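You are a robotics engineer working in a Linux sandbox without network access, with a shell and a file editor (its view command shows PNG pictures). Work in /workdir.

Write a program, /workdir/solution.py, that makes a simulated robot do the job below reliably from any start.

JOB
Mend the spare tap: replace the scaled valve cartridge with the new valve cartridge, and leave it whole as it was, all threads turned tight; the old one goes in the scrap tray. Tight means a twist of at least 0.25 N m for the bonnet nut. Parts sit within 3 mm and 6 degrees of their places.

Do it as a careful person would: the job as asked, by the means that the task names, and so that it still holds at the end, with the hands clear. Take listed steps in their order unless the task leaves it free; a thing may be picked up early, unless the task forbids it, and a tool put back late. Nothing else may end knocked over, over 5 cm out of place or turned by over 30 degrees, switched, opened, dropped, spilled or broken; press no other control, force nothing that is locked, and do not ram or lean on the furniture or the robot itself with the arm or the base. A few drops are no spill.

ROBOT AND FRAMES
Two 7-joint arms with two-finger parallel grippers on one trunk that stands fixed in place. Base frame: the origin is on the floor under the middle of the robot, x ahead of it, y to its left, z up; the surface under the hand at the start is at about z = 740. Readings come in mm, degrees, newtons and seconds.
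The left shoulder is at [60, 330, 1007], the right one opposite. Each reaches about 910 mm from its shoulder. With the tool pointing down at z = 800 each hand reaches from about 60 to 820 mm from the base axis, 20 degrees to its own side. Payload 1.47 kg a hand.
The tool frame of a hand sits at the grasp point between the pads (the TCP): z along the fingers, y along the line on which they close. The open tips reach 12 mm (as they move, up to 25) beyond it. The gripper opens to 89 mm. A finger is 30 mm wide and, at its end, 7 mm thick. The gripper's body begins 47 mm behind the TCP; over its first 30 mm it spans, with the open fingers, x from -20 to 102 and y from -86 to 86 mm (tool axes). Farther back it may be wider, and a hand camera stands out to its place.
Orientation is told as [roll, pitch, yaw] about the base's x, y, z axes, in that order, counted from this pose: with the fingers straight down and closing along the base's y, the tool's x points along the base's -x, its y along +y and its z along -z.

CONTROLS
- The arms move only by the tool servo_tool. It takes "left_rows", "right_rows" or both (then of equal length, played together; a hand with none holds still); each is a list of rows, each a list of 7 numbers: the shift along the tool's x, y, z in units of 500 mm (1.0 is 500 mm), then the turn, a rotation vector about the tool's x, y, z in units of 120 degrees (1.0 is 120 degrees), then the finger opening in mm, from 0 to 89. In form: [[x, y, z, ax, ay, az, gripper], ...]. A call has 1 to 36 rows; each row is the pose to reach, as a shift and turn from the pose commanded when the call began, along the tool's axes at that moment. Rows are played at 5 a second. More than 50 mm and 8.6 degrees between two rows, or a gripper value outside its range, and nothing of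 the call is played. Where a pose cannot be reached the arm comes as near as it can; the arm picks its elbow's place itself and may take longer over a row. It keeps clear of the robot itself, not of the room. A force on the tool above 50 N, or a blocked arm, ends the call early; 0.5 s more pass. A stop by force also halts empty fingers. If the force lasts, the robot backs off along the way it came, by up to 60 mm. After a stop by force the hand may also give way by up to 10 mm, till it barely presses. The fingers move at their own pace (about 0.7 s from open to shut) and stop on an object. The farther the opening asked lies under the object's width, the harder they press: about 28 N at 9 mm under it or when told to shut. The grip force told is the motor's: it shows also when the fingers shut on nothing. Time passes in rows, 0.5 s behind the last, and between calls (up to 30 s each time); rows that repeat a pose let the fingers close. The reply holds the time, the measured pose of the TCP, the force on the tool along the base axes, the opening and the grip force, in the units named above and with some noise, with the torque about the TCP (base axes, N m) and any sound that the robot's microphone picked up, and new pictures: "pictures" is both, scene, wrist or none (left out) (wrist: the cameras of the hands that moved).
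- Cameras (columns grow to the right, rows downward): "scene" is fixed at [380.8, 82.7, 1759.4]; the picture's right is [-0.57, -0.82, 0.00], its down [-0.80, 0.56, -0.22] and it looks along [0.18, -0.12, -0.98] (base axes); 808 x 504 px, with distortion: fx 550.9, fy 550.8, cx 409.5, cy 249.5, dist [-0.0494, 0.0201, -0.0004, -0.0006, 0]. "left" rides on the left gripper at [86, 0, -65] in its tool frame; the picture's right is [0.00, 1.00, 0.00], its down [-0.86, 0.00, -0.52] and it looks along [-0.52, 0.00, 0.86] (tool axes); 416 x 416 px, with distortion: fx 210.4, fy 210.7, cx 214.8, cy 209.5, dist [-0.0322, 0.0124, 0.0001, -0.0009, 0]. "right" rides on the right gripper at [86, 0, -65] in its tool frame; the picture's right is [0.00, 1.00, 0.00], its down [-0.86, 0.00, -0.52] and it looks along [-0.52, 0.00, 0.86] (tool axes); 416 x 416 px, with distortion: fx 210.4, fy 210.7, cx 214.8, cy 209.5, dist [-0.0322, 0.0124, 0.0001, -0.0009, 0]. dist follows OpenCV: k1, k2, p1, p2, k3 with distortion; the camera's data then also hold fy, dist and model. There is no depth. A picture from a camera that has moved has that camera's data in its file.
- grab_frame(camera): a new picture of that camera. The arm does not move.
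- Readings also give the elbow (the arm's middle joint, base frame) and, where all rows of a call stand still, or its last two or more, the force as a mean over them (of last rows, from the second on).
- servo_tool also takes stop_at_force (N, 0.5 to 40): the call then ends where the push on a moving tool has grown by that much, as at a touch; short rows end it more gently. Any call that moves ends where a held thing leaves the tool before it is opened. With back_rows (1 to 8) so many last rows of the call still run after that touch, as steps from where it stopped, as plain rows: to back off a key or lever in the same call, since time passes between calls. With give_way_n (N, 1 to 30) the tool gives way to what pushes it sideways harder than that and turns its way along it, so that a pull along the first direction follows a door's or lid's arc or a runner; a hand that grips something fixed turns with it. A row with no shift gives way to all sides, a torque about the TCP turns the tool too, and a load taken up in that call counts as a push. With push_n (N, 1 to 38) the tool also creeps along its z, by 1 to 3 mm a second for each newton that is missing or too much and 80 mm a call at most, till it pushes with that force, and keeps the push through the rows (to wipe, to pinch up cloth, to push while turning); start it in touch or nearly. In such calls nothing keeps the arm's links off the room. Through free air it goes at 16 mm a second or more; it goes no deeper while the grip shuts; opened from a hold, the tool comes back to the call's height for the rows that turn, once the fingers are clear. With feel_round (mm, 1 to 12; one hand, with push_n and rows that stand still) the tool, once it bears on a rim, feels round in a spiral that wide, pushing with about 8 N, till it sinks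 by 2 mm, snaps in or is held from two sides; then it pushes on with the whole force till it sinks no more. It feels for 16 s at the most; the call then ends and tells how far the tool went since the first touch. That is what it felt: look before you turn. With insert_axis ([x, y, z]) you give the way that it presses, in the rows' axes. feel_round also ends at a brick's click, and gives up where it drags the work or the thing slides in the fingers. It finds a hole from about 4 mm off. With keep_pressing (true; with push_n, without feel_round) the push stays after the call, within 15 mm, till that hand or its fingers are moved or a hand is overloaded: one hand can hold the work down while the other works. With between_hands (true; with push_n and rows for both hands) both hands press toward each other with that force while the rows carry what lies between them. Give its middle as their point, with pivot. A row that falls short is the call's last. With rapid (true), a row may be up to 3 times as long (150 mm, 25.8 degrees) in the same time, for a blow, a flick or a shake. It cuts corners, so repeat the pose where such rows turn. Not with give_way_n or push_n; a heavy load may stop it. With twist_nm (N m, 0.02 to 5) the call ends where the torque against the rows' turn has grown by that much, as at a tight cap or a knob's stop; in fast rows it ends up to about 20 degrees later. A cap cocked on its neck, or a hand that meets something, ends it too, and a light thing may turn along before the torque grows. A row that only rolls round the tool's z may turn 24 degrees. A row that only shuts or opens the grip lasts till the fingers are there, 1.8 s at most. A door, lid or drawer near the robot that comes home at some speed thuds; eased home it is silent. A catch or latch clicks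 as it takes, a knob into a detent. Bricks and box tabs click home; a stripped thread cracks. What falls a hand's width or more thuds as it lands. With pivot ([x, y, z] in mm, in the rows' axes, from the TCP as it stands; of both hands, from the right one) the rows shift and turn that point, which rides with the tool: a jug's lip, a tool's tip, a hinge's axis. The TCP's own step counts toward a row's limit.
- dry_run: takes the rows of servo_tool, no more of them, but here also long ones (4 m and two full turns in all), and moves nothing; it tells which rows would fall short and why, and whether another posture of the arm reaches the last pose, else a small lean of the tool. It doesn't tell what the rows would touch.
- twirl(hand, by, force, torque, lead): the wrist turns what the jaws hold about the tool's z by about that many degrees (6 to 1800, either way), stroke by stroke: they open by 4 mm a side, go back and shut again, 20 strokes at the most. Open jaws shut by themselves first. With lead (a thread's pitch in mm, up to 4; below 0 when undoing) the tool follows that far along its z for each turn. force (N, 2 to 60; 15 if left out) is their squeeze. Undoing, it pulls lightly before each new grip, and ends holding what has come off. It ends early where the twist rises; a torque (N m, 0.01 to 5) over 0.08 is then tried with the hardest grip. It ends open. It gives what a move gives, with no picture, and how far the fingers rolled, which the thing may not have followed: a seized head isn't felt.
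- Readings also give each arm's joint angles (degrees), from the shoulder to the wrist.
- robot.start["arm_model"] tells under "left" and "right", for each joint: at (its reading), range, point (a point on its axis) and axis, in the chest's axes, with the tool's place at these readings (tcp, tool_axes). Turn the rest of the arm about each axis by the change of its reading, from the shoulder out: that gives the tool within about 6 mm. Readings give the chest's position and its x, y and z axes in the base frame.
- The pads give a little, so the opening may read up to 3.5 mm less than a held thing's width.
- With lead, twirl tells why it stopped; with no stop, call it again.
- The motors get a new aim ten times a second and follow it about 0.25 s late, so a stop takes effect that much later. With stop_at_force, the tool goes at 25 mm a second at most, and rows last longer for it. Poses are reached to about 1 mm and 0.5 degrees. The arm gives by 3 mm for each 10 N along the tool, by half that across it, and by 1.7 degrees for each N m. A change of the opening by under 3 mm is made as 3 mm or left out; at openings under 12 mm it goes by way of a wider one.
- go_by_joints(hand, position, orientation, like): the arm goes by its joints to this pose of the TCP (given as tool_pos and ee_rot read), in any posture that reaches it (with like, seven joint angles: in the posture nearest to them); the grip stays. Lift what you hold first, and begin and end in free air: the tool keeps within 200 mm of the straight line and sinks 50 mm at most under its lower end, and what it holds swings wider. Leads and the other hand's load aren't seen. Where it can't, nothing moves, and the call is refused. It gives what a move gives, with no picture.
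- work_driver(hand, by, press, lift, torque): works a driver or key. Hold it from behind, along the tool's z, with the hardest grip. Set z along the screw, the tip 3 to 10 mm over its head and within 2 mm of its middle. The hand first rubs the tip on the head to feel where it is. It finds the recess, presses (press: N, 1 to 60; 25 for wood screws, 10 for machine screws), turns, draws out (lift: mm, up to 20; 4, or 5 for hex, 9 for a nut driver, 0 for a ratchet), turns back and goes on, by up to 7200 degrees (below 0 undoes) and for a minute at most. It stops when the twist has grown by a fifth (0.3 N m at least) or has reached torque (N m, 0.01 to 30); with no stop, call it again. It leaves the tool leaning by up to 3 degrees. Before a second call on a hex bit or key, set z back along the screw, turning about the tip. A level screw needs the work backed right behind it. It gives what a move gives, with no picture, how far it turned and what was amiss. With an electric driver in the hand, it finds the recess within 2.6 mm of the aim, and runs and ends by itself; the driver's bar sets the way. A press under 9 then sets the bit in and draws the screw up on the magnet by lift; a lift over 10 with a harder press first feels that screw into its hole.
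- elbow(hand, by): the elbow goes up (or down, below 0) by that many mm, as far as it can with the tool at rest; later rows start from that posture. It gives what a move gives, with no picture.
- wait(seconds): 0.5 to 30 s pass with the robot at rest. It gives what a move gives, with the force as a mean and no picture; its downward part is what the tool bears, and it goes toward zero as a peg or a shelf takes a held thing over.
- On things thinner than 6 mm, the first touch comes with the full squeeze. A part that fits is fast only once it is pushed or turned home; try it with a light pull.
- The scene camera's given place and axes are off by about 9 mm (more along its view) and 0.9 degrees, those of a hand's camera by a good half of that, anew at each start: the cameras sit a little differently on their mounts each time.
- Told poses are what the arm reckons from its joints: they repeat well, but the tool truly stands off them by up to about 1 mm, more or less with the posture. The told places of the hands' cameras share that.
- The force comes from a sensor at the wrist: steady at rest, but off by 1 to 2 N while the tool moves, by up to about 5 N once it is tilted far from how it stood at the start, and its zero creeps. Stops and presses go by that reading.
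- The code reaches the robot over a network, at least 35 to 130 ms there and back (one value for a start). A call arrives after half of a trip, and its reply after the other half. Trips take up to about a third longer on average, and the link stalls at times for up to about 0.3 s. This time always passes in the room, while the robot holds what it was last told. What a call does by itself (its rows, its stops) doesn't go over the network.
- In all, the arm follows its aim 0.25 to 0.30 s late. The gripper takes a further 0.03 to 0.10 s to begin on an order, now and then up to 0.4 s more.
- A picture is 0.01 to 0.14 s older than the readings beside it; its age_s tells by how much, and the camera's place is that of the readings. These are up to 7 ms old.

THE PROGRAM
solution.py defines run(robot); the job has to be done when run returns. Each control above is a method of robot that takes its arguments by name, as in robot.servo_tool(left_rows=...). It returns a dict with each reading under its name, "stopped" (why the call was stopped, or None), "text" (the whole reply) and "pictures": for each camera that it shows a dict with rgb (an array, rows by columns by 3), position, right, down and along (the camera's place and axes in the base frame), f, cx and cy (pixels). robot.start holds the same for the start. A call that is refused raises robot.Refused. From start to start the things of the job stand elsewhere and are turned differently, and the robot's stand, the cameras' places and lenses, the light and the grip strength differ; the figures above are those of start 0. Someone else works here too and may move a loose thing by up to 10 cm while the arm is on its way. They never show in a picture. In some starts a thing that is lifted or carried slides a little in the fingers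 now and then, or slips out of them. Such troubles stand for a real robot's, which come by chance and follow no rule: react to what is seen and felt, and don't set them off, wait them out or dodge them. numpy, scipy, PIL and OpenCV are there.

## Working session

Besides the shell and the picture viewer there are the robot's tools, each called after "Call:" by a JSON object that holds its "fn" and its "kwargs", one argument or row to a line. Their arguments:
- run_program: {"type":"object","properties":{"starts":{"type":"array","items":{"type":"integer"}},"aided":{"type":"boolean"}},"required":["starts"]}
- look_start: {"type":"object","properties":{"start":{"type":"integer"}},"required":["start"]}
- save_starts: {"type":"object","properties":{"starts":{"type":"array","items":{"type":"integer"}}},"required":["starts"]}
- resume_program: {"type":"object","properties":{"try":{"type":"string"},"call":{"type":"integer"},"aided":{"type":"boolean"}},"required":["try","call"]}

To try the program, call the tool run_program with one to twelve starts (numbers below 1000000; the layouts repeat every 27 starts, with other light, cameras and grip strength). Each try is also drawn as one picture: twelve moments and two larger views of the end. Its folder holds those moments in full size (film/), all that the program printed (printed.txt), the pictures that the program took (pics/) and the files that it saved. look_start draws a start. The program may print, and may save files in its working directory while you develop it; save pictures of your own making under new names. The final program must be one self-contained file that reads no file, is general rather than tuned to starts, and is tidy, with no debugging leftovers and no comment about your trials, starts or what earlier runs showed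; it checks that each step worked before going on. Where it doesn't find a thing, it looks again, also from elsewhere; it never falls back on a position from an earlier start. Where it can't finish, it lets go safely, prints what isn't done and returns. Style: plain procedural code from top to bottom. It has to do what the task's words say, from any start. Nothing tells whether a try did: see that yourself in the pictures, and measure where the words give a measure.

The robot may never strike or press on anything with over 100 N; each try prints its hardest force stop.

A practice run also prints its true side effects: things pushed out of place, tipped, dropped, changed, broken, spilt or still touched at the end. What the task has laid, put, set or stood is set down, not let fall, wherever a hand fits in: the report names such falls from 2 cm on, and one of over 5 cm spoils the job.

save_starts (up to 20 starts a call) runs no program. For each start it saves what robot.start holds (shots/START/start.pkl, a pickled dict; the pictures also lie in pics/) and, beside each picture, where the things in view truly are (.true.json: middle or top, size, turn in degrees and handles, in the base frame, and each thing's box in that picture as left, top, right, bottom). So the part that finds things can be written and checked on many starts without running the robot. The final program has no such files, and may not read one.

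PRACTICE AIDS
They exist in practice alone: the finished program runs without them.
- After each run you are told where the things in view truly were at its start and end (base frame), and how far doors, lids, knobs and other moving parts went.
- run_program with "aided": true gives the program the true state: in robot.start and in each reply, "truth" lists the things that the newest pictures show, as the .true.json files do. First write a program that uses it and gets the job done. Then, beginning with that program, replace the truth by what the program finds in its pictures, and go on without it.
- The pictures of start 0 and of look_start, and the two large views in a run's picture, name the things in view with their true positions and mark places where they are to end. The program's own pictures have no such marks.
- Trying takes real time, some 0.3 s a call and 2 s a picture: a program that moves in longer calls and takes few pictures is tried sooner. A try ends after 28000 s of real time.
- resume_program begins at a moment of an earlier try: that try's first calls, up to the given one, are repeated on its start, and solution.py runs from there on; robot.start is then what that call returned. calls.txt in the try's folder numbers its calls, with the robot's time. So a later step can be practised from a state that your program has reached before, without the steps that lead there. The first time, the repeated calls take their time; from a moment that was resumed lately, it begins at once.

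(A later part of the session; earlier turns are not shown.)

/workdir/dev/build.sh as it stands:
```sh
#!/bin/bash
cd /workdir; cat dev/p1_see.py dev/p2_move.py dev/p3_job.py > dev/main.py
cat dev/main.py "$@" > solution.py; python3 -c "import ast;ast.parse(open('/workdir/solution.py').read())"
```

```bash
cd /workdir; grep "feel_down\|screw_tight" runs/046_start309/log.txt | sed -n '8,80p' | sed -e 's/the right tool went since the first touch//; s/stopped in row \([0-9]*\) ([a-z]* hand): the force on the tool changed.*/STOP/' | cut -c1-215
```

```text
#206 t366 r feel_down/lower/nudge 634.9 -73.5 848.8 | 0.6 -0.1 -77.9 |F -1.0 -0.5 0.3 |M 0.03 -0.11 0.0 |w 38.9 27.1  STOP
#207 t374 r lower_onto_tap/feel_down/nudge 631.0 -69.9 840.5 | 0.5 -0.8 -78.0 |F 0.0 0.0 -0.1 |M -0.07 -0.08 -0.01 |w 38.9 26.7  : [-4.4, 3.3, -8.2] | stopped in row 2 (right hand): it sank and bears again, or is he
#208 t375 r feel_down/lower/nudge 631.0 -69.8 840.5 | 0.5 -0.7 -78.0 |F 0.0 0.2 -0.1 |M -0.09 -0.1 0.0 |w 38.9 27.4  STOP
#209 t382 r lower_onto_tap/feel_down/nudge 630.7 -73.2 839.7 | 1.4 -0.1 -78.5 |F 0.6 0.4 -0.1 |M -0.02 -0.03 -0.01 |w 38.9 27.8  : [-0.4, -3.3, -0.6] | stopped in row 2 (right hand): it sank and bears again, or is h
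#210 t383 r feel_down/lower/nudge 631.0 -73.2 839.7 | 1.5 -0.1 -78.5 |F 0.2 0.3 -0.1 |M -0.05 -0.06 -0.01 |w 38.9 26.9  STOP
#211 t384 r put_on/screw_tight/set_opening 631.0 -73.2 839.6 | 1.4 -0.1 -78.5 |F -0.4 0.3 -0.3 |M -0.04 -0.06 -0.01 |w 52.1 0.1  
#212 t385 r put_on/screw_tight/nudge 631.2 -73.2 837.0 | 1.4 -0.1 -78.5 |F -0.2 0.2 -0.4 |M -0.03 -0.04 0.0 |w 52.1 0.0  
#213 t388 r put_on/screw_tight/stroke 631.3 -73.2 837.5 | 1.1 -1.1 -26.0 |F -0.3 1.0 -0.1 |M 0.0 -0.09 0.01 |w 39.7 28.2  
#214 t391 r put_on/screw_tight/stroke 630.5 -73.4 837.1 | 0.9 1.1 -130.0 |F 0.3 0.5 0.4 |M -0.01 -0.1 -0.02 |w 39.7 27.6  
#215 t392 r screw_tight/yield_sideways/nudge 630.5 -73.4 837.1 | 0.9 1.1 -129.9 |F 0.0 0.5 -0.3 |M -0.01 -0.09 -0.01 |w 39.7 28.4  
#216 t395 r put_on/screw_tight/stroke 632.4 -70.4 838.2 | 0.7 -1.2 -26.1 |F 3.3 4.6 -0.4 |M -0.15 -0.08 0.02 |w 39.7 28.1  
#217 t398 r put_on/screw_tight/stroke 634.2 -70.0 837.6 | 0.7 1.6 -129.9 |F 9.9 6.3 -0.6 |M 0.2 0.17 0.04 |w 39.7 27.7  
#218 t399 r screw_tight/yield_sideways/nudge 634.2 -70.0 837.6 | 0.7 1.5 -130.0 |F 3.9 1.8 -0.5 |M 0.43 0.2 -0.04 |w 39.7 28.2  
#219 t403 r put_on/screw_tight/stroke 633.0 -70.8 836.6 | 1.0 -1.2 -26.1 |F 2.2 2.2 -0.2 |M -0.06 -0.02 -0.03 |w 40.0 27.4  
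#220 t406 r put_on/screw_tight/stroke 633.6 -70.6 835.8 | 1.1 1.2 -130.1 |F 2.3 2.2 -0.4 |M -0.04 -0.02 0.04 |w 40.0 27.4  
#221 t407 r screw_tight/yield_sideways/nudge 633.6 -70.6 835.8 | 1.1 1.1 -130.1 |F 2.7 2.2 -0.4 |M -0.03 -0.01 0.03 |w 39.7 27.3  
#222 t410 r put_on/screw_tight/stroke 633.5 -71.0 836.0 | 0.8 -1.1 -26.0 |F -0.5 0.1 -0.3 |M -0.09 -0.04 -0.03 |w 39.7 27.8  
#223 t413 r put_on/screw_tight/stroke 633.4 -71.1 835.4 | 0.6 1.0 -130.2 |F 0.1 -0.2 0.8 |M 0.15 0.15 0.03 |w 39.2 27.8  
#224 t414 r screw_tight/yield_sideways/nudge 633.4 -71.1 835.4 | 0.6 1.0 -130.2 |F 2.9 0.3 -0.3 |M 0.27 0.35 -0.04 |w 39.2 27.7  
#225 t418 r put_on/screw_tight/stroke 633.6 -71.0 835.9 | 0.8 -1.1 -25.8 |F -0.2 0.2 -0.1 |M -0.05 -0.04 0.0 |w 40.0 27.8  
#226 t420 r put_on/screw_tight/stroke 633.5 -71.0 835.3 | 0.8 1.1 -130.3 |F 0.2 -0.1 0.6 |M 0.03 -0.04 0.04 |w 39.7 27.3  
#227 t421 r screw_tight/yield_sideways/nudge 633.3 -71.0 835.2 | 0.7 1.1 -130.2 |F 0.0 0.0 -0.2 |M 0.05 -0.07 -0.02 |w 39.7 27.4  
#228 t424 r put_on/screw_tight/stroke 633.8 -71.4 835.3 | 0.9 -1.2 -25.9 |F 2.2 2.1 -0.5 |M -0.1 0.0 -0.03 |w 39.2 28.3  
#229 t427 r put_on/screw_tight/stroke 632.9 -71.4 834.6 | 0.7 1.2 -130.3 |F -0.4 0.3 -0.2 |M -0.03 -0.01 0.0 |w 39.2 28.1  
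#230 t428 r screw_tight/yield_sideways/nudge 632.9 -71.4 834.6 | 0.7 1.2 -130.3 |F -0.2 0.3 -0.2 |M -0.02 0.02 -0.04 |w 39.2 27.7  
#231 t432 r put_on/screw_tight/stroke 633.8 -71.2 835.0 | 0.9 -1.2 -25.9 |F -0.3 -0.1 -0.6 |M 0.02 -0.06 -0.01 |w 40.0 28.3  
#232 t434 r put_on/screw_tight/stroke 633.0 -71.4 834.6 | 1.0 0.9 -130.0 |F -1.9 -0.2 1.0 |M 0.05 -0.02 0.04 |w 40.0 27.7  
#233 t435 r screw_tight/yield_sideways/nudge 633.1 -71.4 834.6 | 0.9 0.8 -130.1 |F 0.7 1.8 -0.3 |M -0.02 -0.04 -0.05 |w 40.0 28.3  
#234 t438 r put_on/screw_tight/stroke 633.2 -70.8 835.0 | 0.9 -1.2 -26.0 |F 1.6 1.9 0.5 |M -0.07 0.02 -0.04 |w 39.7 27.8  
#235 t441 r put_on/screw_tight/stroke 633.6 -70.8 834.5 | 0.6 1.0 -129.8 |F 2.9 2.6 0.3 |M 0.08 0.32 0.02 |w 39.7 28.4  
#236 t442 r screw_tight/yield_sideways/nudge 633.6 -70.8 834.5 | 0.6 1.1 -129.9 |F -1.2 1.4 1.4 |M 0.22 0.0 -0.05 |w 39.7 27.8  
#237 t445 r put_on/screw_tight/stroke 634.1 -71.4 834.1 | 0.9 -1.2 -26.3 |F 0.7 1.3 -0.4 |M 0.02 -0.23 0.01 |w 40.0 27.7  
#238 t447 r put_on/screw_tight/stroke 632.7 -71.7 833.6 | 0.9 0.6 -130.3 |F -3.9 -1.4 1.2 |M -0.18 0.07 0.03 |w 40.0 28.4  
#239 t448 r screw_tight/yield_sideways/nudge 632.6 -71.8 833.6 | 0.9 0.8 -130.2 |F 0.2 0.0 -0.4 |M -0.08 0.08 -0.05 |w 40.0 27.3  
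#240 t452 r put_on/screw_tight/stroke 633.1 -70.8 833.5 | 0.8 -1.2 -25.8 |F 2.1 2.6 -0.5 |M -0.09 -0.09 -0.04 |w 38.9 28.1  
#241 t458 r put_on/screw_tight/stroke 633.7 -70.6 832.9 | 0.6 1.1 -129.9 |F 3.8 2.4 -0.6 |M 0.18 -0.13 -0.03 |w 38.9 28.4  
#242 t459 r screw_tight/yield_sideways/nudge 633.7 -70.6 832.9 | 0.6 1.0 -129.9 |F -2.3 0.9 0.4 |M 0.16 -0.04 -0.01 |w 38.9 28.0  
#243 t463 r put_on/screw_tight/stroke 634.2 -71.3 833.7 | 0.7 -1.2 -26.3 |F -0.2 0.6 -0.2 |M -0.07 -0.2 0.02 |w 40.0 27.5  
#244 t469 r put_on/screw_tight/stroke 633.1 -71.4 832.9 | 0.7 0.6 -130.3 |F -3.3 -2.0 0.8 |M 0.05 0.39 0.03 |w 40.0 27.4  
#245 t470 r screw_tight/yield_sideways/nudge 633.1 -71.5 832.9 | 0.7 0.8 -130.1 |F -1.3 0.9 -0.3 |M 0.03 0.21 -0.03 |w 40.0 27.9  
#246 t474 r put_on/screw_tight/stroke 633.8 -71.5 833.2 | 0.8 -1.3 -25.7 |F 1.7 1.8 -0.4 |M -0.07 0.0 -0.02 |w 38.9 27.8  
#247 t477 r put_on/screw_tight/stroke 633.6 -71.6 833.0 | 0.7 -0.7 -68.9 |F -0.1 0.3 0.3 |M 0.04 0.07 -0.13 |w 38.3 27.7  stopped in row 12 (right hand): the torque grew by the amount asked; the commanded pose is no
#248 t478 r put_on/screw_tight/nudge 633.6 -71.6 833.0 | 0.6 -0.7 -69.6 |F 1.0 1.3 -0.4 |M -0.19 -0.1 0.11 |w 38.3 27.8  
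#249 t479 r put_on/screw_tight/nudge 633.6 -71.5 833.1 | 0.4 -0.8 -71.2 |F -1.2 -0.9 1.0 |M 0.1 0.01 0.19 |w 38.3 28.0  
#250 t480 r put_on/screw_tight/nudge 633.6 -71.6 833.1 | 0.5 -0.6 -72.5 |F -0.4 -0.3 0.5 |M -0.05 -0.11 0.23 |w 38.3 27.4  
#251 t481 r put_on/screw_tight/nudge 633.6 -71.5 833.1 | 0.4 -0.7 -74.2 |F -0.2 -0.5 0.8 |M 0.02 0.23 0.26 |w 38.9 27.8  
#252 t482 r put_on/screw_tight/nudge 633.6 -71.5 833.1 | 0.5 -0.7 -75.3 |F 2.1 1.1 -0.5 |M 0.07 0.09 0.36 |w 38.9 27.6  
#253 t483 r put_on/screw_tight/nudge 633.5 -71.5 833.0 | 0.5 -0.6 -76.8 |F 2.1 1.5 -0.1 |M -0.28 0.44 0.2 |w 38.9 28.1  
#254 t484 r put_on/screw_tight/nudge 633.5 -71.4 833.0 | 0.4 -0.8 -78.3 |F -0.1 0.1 0.9 |M -0.18 -0.03 0.49 |w 38.9 27.7  
#255 t485 r put_on/screw_tight/nudge 633.5 -71.3 833.0 | 0.4 -0.7 -79.6 |F 2.5 1.6 -0.5 |M -0.18 0.02 0.38 |w 38.9 28.0  
#256 t486 r put_on/screw_tight/nudge 633.5 -71.2 833.0 | 0.5 -0.7 -81.0 |F 0.7 0.2 0.1 |M 0.0 0.0 0.46 |w 38.9 28.1  
#273 t510 r feel_down/lower/nudge 636.6 -77.7 875.6 | 0.2 0.0 -77.8 |F 0.0 0.3 0.0 |M -0.03 -0.05 0.0 |w 50.8 26.9  STOP
#274 t511 r feel_down/lower/nudge 636.6 -77.7 875.6 | 0.2 0.0 -77.8 |F -0.1 -0.1 0.4 |M 0.0 -0.01 0.0 |w 50.8 27.6  STOP
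#275 t524 r lower_onto_tap/feel_down/nudge 634.1 -71.4 838.4 | 0.1 -0.1 -77.9 |F -0.7 0.2 0.9 |M -0.06 -0.08 -0.01 |w 50.8 27.5  : [-2.3, 6.4, -37.1] | stopped in row 2 (right hand): it sank and bears again, or is h
#276 t525 r feel_down/lower/nudge 634.1 -71.4 838.4 | 0.1 -0.1 -77.9 |F -0.6 0.2 0.2 |M -0.05 -0.08 -0.01 |w 50.8 27.4  STOP
```

```bash
cd /workdir; dev/build.sh; cmp solution.py dev/main.py && cp solution.py dev/final_v2.py; wc -l solution.py
```

```text
1281 solution.py
```

Call:
{"fn": "run_program", "kwargs": {
  "starts": [312,313,314,315,316,317,318,319,320,321,322,323]
}}

```text
start 312: the program ran to its end; ended at 501 s after 301 calls; force stops 0; side effects: none; picture: runs/047_start312/film.png
truly, at the start (base frame, mm): spare tap middle [588.0, -37.0, 845.0], turned -89.0 degrees; new valve cartridge middle [680.0, -254.0, 772.0], turned 81.0 degrees; tap head middle [581.0, -7.0, 827.0], turned -89.0 degrees; scrap top [725.0, 231.0, 744.0], turned -79.0 degrees; spares tray middle [705.0, -288.0, 746.0], turned -99.0 degrees
truly, at the end (base frame, mm): spare tap middle [588.0, -37.0, 845.0], turned -89.0 degrees; tap head middle [581.0, -7.0, 827.0], turned -91.0 degrees; scaled valve cartridge middle [723.0, 232.0, 772.0], turned 171.0 degrees; scrap top [725.0, 231.0, 744.0], turned -79.0 degrees; red tea towel middle [736.0, 426.0, 762.0], its own corners [[776.0, 408.0, 741.0], [831.0, 339.0, 784.0], [676.0, 401.0, 741.0], [736.0, 543.0, 741.0]], 21% lying open; spares tray middle [705.0, -288.0, 746.0], turned -99.0 degrees; scrap tray middle [725.0, 231.0, 755.0], turned -79.0 degrees
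Done: find the tap, the scrap tray and the new cartridge.
Done: pull the tap head off.
Done: unscrew the bonnet nut.
Done: pull the old cartridge out.
Done: put the old cartridge in the scrap tray.
Done: put the new cartridge in.
Done: screw the bonnet nut on tight.
Done: press the tap head on.

start 313: the program ran to its end; ended at 508 s after 293 calls; force stops 0; side effects: none; picture: runs/047_start313/film.png
truly, at the start (base frame, mm): spare tap middle [644.0, 16.0, 845.0], turned -95.0 degrees; new valve cartridge middle [596.0, -271.0, 772.0], turned 76.0 degrees; tap head middle [640.0, 46.0, 827.0], turned -95.0 degrees; scrap top [661.0, 206.0, 744.0], turned -98.0 degrees
truly, at the end (base frame, mm): spare tap middle [644.0, 16.0, 845.0], turned -95.0 degrees; new valve cartridge middle [640.0, 46.0, 820.0], turned 74.0 degrees; bonnet nut middle [640.0, 46.0, 822.0], turned -88.0 degrees; tap head middle [640.0, 46.0, 827.0], turned -91.0 degrees; scaled valve cartridge middle [665.0, 205.0, 772.0], turned 175.0 degrees; scrap top [661.0, 206.0, 744.0], turned -98.0 degrees; red tea towel middle [636.0, 426.0, 762.0], its own corners [[676.0, 408.0, 741.0], [731.0, 338.0, 784.0], [576.0, 401.0, 741.0], [636.0, 543.0, 741.0]], 21% lying open; spares tray middle [616.0, -308.0, 746.0], turned -104.0 degrees; scrap tray middle [661.0, 206.0, 755.0], turned -98.0 degrees
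Done: find the tap, the scrap tray and the new cartridge.
Done: pull the tap head off.
Done: unscrew the bonnet nut.
Done: pull the old cartridge out.
Done: put the old cartridge in the scrap tray.
Done: put the new cartridge in.
Done: screw the bonnet nut on tight.
Done: press the tap head on.

start 314: the program ran to its end; ended at 523 s after 295 calls; force stops 0; side effects: none; picture: runs/047_start314/film.png
truly, at the start (base frame, mm): spare tap middle [680.0, -44.0, 845.0], turned -104.0 degrees; new valve cartridge middle [644.0, -308.0, 772.0], turned 93.0 degrees; tap head middle [681.0, -13.0, 827.0], turned -104.0 degrees; scrap top [610.0, 163.0, 744.0], turned -116.0 degrees; scrap tray middle [610.0, 163.0, 755.0], turned -116.0 degrees; red tea towel middle [686.0, 376.0, 762.0], its own corners [[726.0, 358.0, 741.0], [781.0, 289.0, 784.0], [626.0, 351.0, 741.0], [686.0, 493.0, 741.0]], 21% lying open; spares tray middle [675.0, -336.0, 746.0], turned -87.0 degrees
truly, at the end (base frame, mm): spare tap middle [680.0, -44.0, 845.0], turned -104.0 degrees; bonnet nut middle [681.0, -13.0, 822.0], turned -70.0 degrees; tap head middle [681.0, -13.0, 827.0], turned -105.0 degrees; scaled valve cartridge middle [603.0, 158.0, 772.0], turned 162.0 degrees; scrap top [610.0, 163.0, 744.0], turned -116.0 degrees; red tea towel middle [686.0, 376.0, 762.0], its own corners [[726.0, 358.0, 741.0], [781.0, 289.0, 784.0], [626.0, 351.0, 741.0], [686.0, 493.0, 741.0]], 21% lying open; spares tray middle [675.0, -336.0, 746.0], turned -87.0 degrees
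Done: find the tap, the scrap tray and the new cartridge.
Done: pull the tap head off.
Done: unscrew the bonnet nut.
Done: pull the old cartridge out.
Done: put the old cartridge in the scrap tray.
Done: put the new cartridge in.
Done: screw the bonnet nut on tight.
Done: press the tap head on.

start 315: the program ran to its end; ended at 635 s after 351 calls; force stops 0; side effects: none; picture: runs/047_start315/film.png
truly, at the start (base frame, mm): spare tap middle [621.0, -177.0, 845.0], turned -74.0 degrees; new valve cartridge middle [700.0, -375.0, 772.0], turned 90.0 degrees; tap head middle [607.0, -150.0, 827.0], turned -74.0 degrees; scrap top [714.0, 107.0, 744.0], turned -82.0 degrees
truly, at the end (base frame, mm): spare tap middle [621.0, -177.0, 845.0], turned -74.0 degrees; tap head middle [607.0, -150.0, 827.0], turned 107.0 degrees; scaled valve cartridge middle [710.0, 107.0, 772.0], turned 176.0 degrees; scrap top [714.0, 107.0, 744.0], turned -82.0 degrees; spares tray middle [730.0, -405.0, 746.0], turned -90.0 degrees; red tea towel middle [736.0, 326.0, 762.0], its own corners [[776.0, 308.0, 741.0], [831.0, 239.0, 784.0], [676.0, 301.0, 741.0], [737.0, 443.0, 741.0]], 21% lying open
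Done: find the tap, the scrap tray and the new cartridge.
Setback: the tap head slipped out of the fingers.
Done: pull the tap head off.
Done: unscrew the bonnet nut.
Done: pull the old cartridge out.
Done: put the old cartridge in the scrap tray.
Done: put the new cartridge in.
Done: screw the bonnet nut on tight.
Done: press the tap head on.

start 316: the program ran to its end; ended at 526 s after 301 calls; force stops 0; side effects: none; picture: runs/047_start316/film.png
truly, at the start (base frame, mm): spare tap middle [585.0, -4.0, 845.0], turned -102.0 degrees; new valve cartridge middle [673.0, -280.0, 772.0], turned 95.0 degrees; tap head middle [585.0, 26.0, 827.0], turned -102.0 degrees; scrap top [747.0, 208.0, 744.0], turned -118.0 degrees
truly, at the end (base frame, mm): spare tap middle [585.0, -4.0, 845.0], turned -102.0 degrees; bonnet nut middle [585.0, 27.0, 822.0], turned -8.0 degrees; tap head middle [585.0, 27.0, 827.0], turned -103.0 degrees; scaled valve cartridge middle [744.0, 204.0, 772.0], turned 170.0 degrees; scrap top [747.0, 208.0, 744.0], turned -118.0 degrees; red tea towel middle [736.0, 425.0, 762.0], its own corners [[777.0, 407.0, 741.0], [831.0, 338.0, 784.0], [676.0, 401.0, 741.0], [737.0, 542.0, 741.0]], 21% lying open; spares tray middle [705.0, -307.0, 746.0], turned -85.0 degrees
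Done: find the tap, the scrap tray and the new cartridge.
Done: pull the tap head off.
Done: unscrew the bonnet nut.
Done: pull the old cartridge out.
Done: put the old cartridge in the scrap tray.
Done: put the new cartridge in.
Done: screw the bonnet nut on tight.
Done: press the tap head on.

start 317: the program ran to its end; ended at 507 s after 299 calls; force stops 0; side effects: none; picture: runs/047_start317/film.png
truly, at the start (base frame, mm): spare tap middle [601.0, 73.0, 845.0], turned -92.0 degrees; new valve cartridge middle [634.0, -224.0, 772.0], turned 78.0 degrees; tap head middle [596.0, 103.0, 827.0], turned -92.0 degrees; scrap top [617.0, 268.0, 744.0], turned -78.0 degrees
truly, at the end (base frame, mm): spare tap middle [601.0, 73.0, 845.0], turned -92.0 degrees; bonnet nut middle [595.0, 103.0, 822.0], turned -75.0 degrees; tap head middle [595.0, 103.0, 827.0], turned -93.0 degrees; scaled valve cartridge middle [615.0, 268.0, 772.0], turned 173.0 degrees; scrap top [617.0, 268.0, 744.0], turned -78.0 degrees; red tea towel middle [686.0, 476.0, 762.0], its own corners [[726.0, 458.0, 741.0], [781.0, 389.0, 784.0], [626.0, 451.0, 741.0], [686.0, 593.0, 741.0]], 21% lying open; scrap tray middle [617.0, 268.0, 755.0], turned -78.0 degrees; spares tray middle [657.0, -260.0, 746.0], turned -102.0 degrees
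Done: find the tap, the scrap tray and the new cartridge.
Done: pull the tap head off.
Done: unscrew the bonnet nut.
Done: pull the old cartridge out.
Done: put the old cartridge in the scrap tray.
Done: put the new cartridge in.
Done: screw the bonnet nut on tight.
Done: press the tap head on.

start 318: the program ran to its end; ended at 516 s after 299 calls; force stops 0; side effects: none; picture: runs/047_start318/film.png
truly, at the start (base frame, mm): spare tap middle [626.0, -120.0, 845.0], turned -103.0 degrees; new valve cartridge middle [624.0, -375.0, 772.0], turned 91.0 degrees; tap head middle [626.0, -90.0, 827.0], turned -103.0 degrees; scrap top [671.0, 79.0, 744.0], turned -78.0 degrees; scrap tray middle [671.0, 79.0, 755.0], turned -78.0 degrees; spares tray middle [654.0, -404.0, 746.0], turned -89.0 degrees
truly, at the end (base frame, mm): spare tap middle [625.0, -120.0, 845.0], turned -103.0 degrees; bonnet nut middle [626.0, -89.0, 822.0], turned -69.0 degrees; tap head middle [626.0, -89.0, 827.0], turned -103.0 degrees; scaled valve cartridge middle [669.0, 78.0, 772.0], turned 113.0 degrees; scrap top [671.0, 79.0, 744.0], turned -78.0 degrees; spares tray middle [654.0, -404.0, 746.0], turned -89.0 degrees; red tea towel middle [686.0, 326.0, 762.0], its own corners [[726.0, 308.0, 741.0], [781.0, 239.0, 784.0], [626.0, 301.0, 741.0], [687.0, 443.0, 741.0]], 21% lying open
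Done: find the tap, the scrap tray and the new cartridge.
Done: pull the tap head off.
Done: unscrew the bonnet nut.
Setback: the scrap tray is out of the right hand's reach.
Done: pull the old cartridge out.
Done: put the old cartridge in the scrap tray.
Done: put the new cartridge in.
Done: screw the bonnet nut on tight.
Done: press the tap head on.

start 319: the program ran to its end; ended at 539 s after 301 calls; force stops 0; side effects: none; picture: runs/047_start319/film.png
truly, at the start (base frame, mm): spare tap middle [628.0, -3.0, 845.0], turned -66.0 degrees; new valve cartridge middle [676.0, -264.0, 772.0], turned 86.0 degrees; tap head middle [610.0, 22.0, 827.0], turned -66.0 degrees; scrap top [838.0, 192.0, 744.0], turned -95.0 degrees
truly, at the end (base frame, mm): spare tap middle [628.0, -3.0, 845.0], turned -66.0 degrees; tap head middle [610.0, 22.0, 827.0], turned -65.0 degrees; scaled valve cartridge middle [834.0, 187.0, 772.0], turned 1.0 degrees; scrap top [838.0, 192.0, 744.0], turned -95.0 degrees; red tea towel middle [736.0, 426.0, 762.0], its own corners [[776.0, 408.0, 741.0], [831.0, 339.0, 784.0], [676.0, 401.0, 741.0], [736.0, 543.0, 741.0]], 21% lying open; spares tray middle [703.0, -296.0, 746.0], turned -94.0 degrees
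Done: find the tap, the scrap tray and the new cartridge.
Done: pull the tap head off.
Done: unscrew the bonnet nut.
Done: pull the old cartridge out.
Done: put the old cartridge in the scrap tray.
Done: put the new cartridge in.
Done: screw the bonnet nut on tight.
Done: press the tap head on.

start 320: the program ran to its end; ended at 504 s after 291 calls; force stops 0; side effects: none; picture: runs/047_start320/film.png
truly, at the start (base frame, mm): spare tap middle [616.0, -180.0, 845.0], turned -40.0 degrees; new valve cartridge middle [643.0, -419.0, 772.0], turned 100.0 degrees; tap head middle [589.0, -165.0, 827.0], turned -40.0 degrees; scrap top [681.0, 51.0, 744.0], turned -65.0 degrees; scrap tray middle [681.0, 51.0, 755.0], turned -65.0 degrees
truly, at the end (base frame, mm): spare tap middle [616.0, -180.0, 845.0], turned -40.0 degrees; new valve cartridge middle [588.0, -166.0, 820.0], turned 102.0 degrees; tap head middle [589.0, -165.0, 827.0], turned -40.0 degrees; scaled valve cartridge middle [664.0, 33.0, 772.0], turned -148.0 degrees; scrap top [681.0, 51.0, 744.0], turned -65.0 degrees; spares tray middle [677.0, -443.0, 746.0], turned -80.0 degrees; red tea towel middle [686.0, 276.0, 762.0], its own corners [[726.0, 258.0, 741.0], [781.0, 189.0, 784.0], [626.0, 251.0, 741.0], [687.0, 393.0, 741.0]], 21% lying open
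Done: find the tap, the scrap tray and the new cartridge.
Done: pull the tap head off.
Setback: the bonnet nut slipped out of the fingers.
Done: unscrew the bonnet nut.
Done: pull the old cartridge out.
Done: put the old cartridge in the scrap tray.
Done: put the new cartridge in.
Done: screw the bonnet nut on tight.
Done: press the tap head on.

start 321: the program ran to its end; ended at 540 s after 310 calls; force stops 0; side effects: none; picture: runs/047_start321/film.png
truly, at the start (base frame, mm): spare tap middle [700.0, -138.0, 845.0], turned -101.0 degrees; new valve cartridge middle [627.0, -369.0, 772.0], turned 88.0 degrees; tap head middle [699.0, -107.0, 827.0], turned -101.0 degrees; scrap top [678.0, 120.0, 744.0], turned -90.0 degrees; scrap tray middle [678.0, 120.0, 755.0], turned -90.0 degrees
truly, at the end (base frame, mm): spare tap middle [700.0, -138.0, 845.0], turned -101.0 degrees; bonnet nut middle [699.0, -107.0, 822.0], turned -97.0 degrees; tap head middle [699.0, -107.0, 827.0], turned -102.0 degrees; scaled valve cartridge middle [673.0, 122.0, 772.0], turned 160.0 degrees; scrap top [678.0, 120.0, 744.0], turned -90.0 degrees; spares tray middle [656.0, -399.0, 746.0], turned -92.0 degrees; red tea towel middle [686.0, 325.0, 762.0], its own corners [[727.0, 307.0, 741.0], [781.0, 238.0, 784.0], [626.0, 301.0, 741.0], [687.0, 442.0, 741.0]], 21% lying open
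Done: find the tap, the scrap tray and the new cartridge.
Done: pull the tap head off.
Done: unscrew the bonnet nut.
Done: pull the old cartridge out.
Done: put the old cartridge in the scrap tray.
Done: put the new cartridge in.
Done: screw the bonnet nut on tight.
Done: press the tap head on.

start 322: the program ran to its end; ended at 501 s after 293 calls; force stops 0; side effects: none; picture: runs/047_start322/film.png
truly, at the start (base frame, mm): spare tap middle [519.0, -23.0, 845.0], turned -84.0 degrees; new valve cartridge middle [589.0, -275.0, 772.0], turned 84.0 degrees; tap head middle [509.0, 6.0, 827.0], turned -84.0 degrees; scrap top [592.0, 214.0, 744.0], turned -69.0 degrees; spares tray middle [616.0, -308.0, 746.0], turned -96.0 degrees; scrap tray middle [592.0, 214.0, 755.0], turned -69.0 degrees
truly, at the end (base frame, mm): spare tap middle [518.0, -23.0, 845.0], turned -84.0 degrees; bonnet nut middle [509.0, 6.0, 822.0], turned -78.0 degrees; tap head middle [509.0, 6.0, 827.0], turned -83.0 degrees; scaled valve cartridge middle [588.0, 214.0, 772.0], turned 137.0 degrees; scrap top [592.0, 214.0, 744.0], turned -69.0 degrees; red tea towel middle [636.0, 426.0, 762.0], its own corners [[676.0, 408.0, 741.0], [731.0, 338.0, 784.0], [576.0, 401.0, 741.0], [636.0, 543.0, 741.0]], 21% lying open; spares tray middle [616.0, -308.0, 746.0], turned -96.0 degrees; scrap tray middle [592.0, 214.0, 755.0], turned -69.0 degrees
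Done: find the tap, the scrap tray and the new cartridge.
Done: pull the tap head off.
Done: unscrew the bonnet nut.
Done: pull the old cartridge out.
Done: put the old cartridge in the scrap tray.
Done: put the new cartridge in.
Done: screw the bonnet nut on tight.
Done: press the tap head on.

start 323: the program ran to its end; ended at 511 s after 297 calls; force stops 0; side effects: none; picture: runs/047_start323/film.png
truly, at the start (base frame, mm): spare tap middle [548.0, -3.0, 845.0], turned -57.0 degrees; new valve cartridge middle [585.0, -275.0, 772.0], turned 90.0 degrees; tap head middle [526.0, 19.0, 827.0], turned -57.0 degrees; scrap top [713.0, 221.0, 744.0], turned -126.0 degrees; spares tray middle [615.0, -305.0, 746.0], turned -90.0 degrees; red tea towel middle [636.0, 425.0, 762.0], its own corners [[677.0, 407.0, 741.0], [731.0, 338.0, 784.0], [576.0, 401.0, 741.0], [637.0, 542.0, 741.0]], 21% lying open; scrap tray middle [713.0, 221.0, 755.0], turned -126.0 degrees
truly, at the end (base frame, mm): spare tap middle [548.0, -3.0, 845.0], turned -57.0 degrees; tap head middle [526.0, 19.0, 827.0], turned -56.0 degrees; scaled valve cartridge middle [711.0, 219.0, 772.0], turned -129.0 degrees; scrap top [713.0, 221.0, 744.0], turned -126.0 degrees; red tea towel middle [636.0, 425.0, 762.0], its own corners [[677.0, 407.0, 741.0], [731.0, 338.0, 784.0], [576.0, 401.0, 741.0], [637.0, 542.0, 741.0]], 21% lying open; spares tray middle [615.0, -305.0, 746.0], turned -90.0 degrees; scrap tray middle [713.0, 221.0, 755.0], turned -126.0 degrees
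Done: find the tap, the scrap tray and the new cartridge.
Done: pull the tap head off.
Done: unscrew the bonnet nut.
Done: pull the old cartridge out.
Done: put the old cartridge in the scrap tray.
Done: put the new cartridge in.
Done: screw the bonnet nut on tight.
Done: press the tap head on.
```

```bash
cd /workdir; python3 - <<'EOF'
import glob,cv2,numpy as np,json,re
rows=[]
for s in range(312,324):
    d=f'runs/047_start{s}'
    fs=sorted(f for f in glob.glob(d+'/pics/*.png') if 'scene' not in f)
    tiles=[]
    for f in (fs[-6],fs[-2]):
        im=cv2.imread(f); im=cv2.resize(im,(300,300),interpolation=cv2.INTER_AREA)
        cv2.putText(im,f'{s} '+f.split('/')[-1],(3,14),0,0.45,(0,255,255),1); tiles.append(im)
    rows.append(np.hstack(tiles))
cv2.imwrite('view/ends.png',np.vstack([np.hstack(rows[i:i+3]) for i in range(0,12,3)]))
EOF
```

```text
(no output)
```

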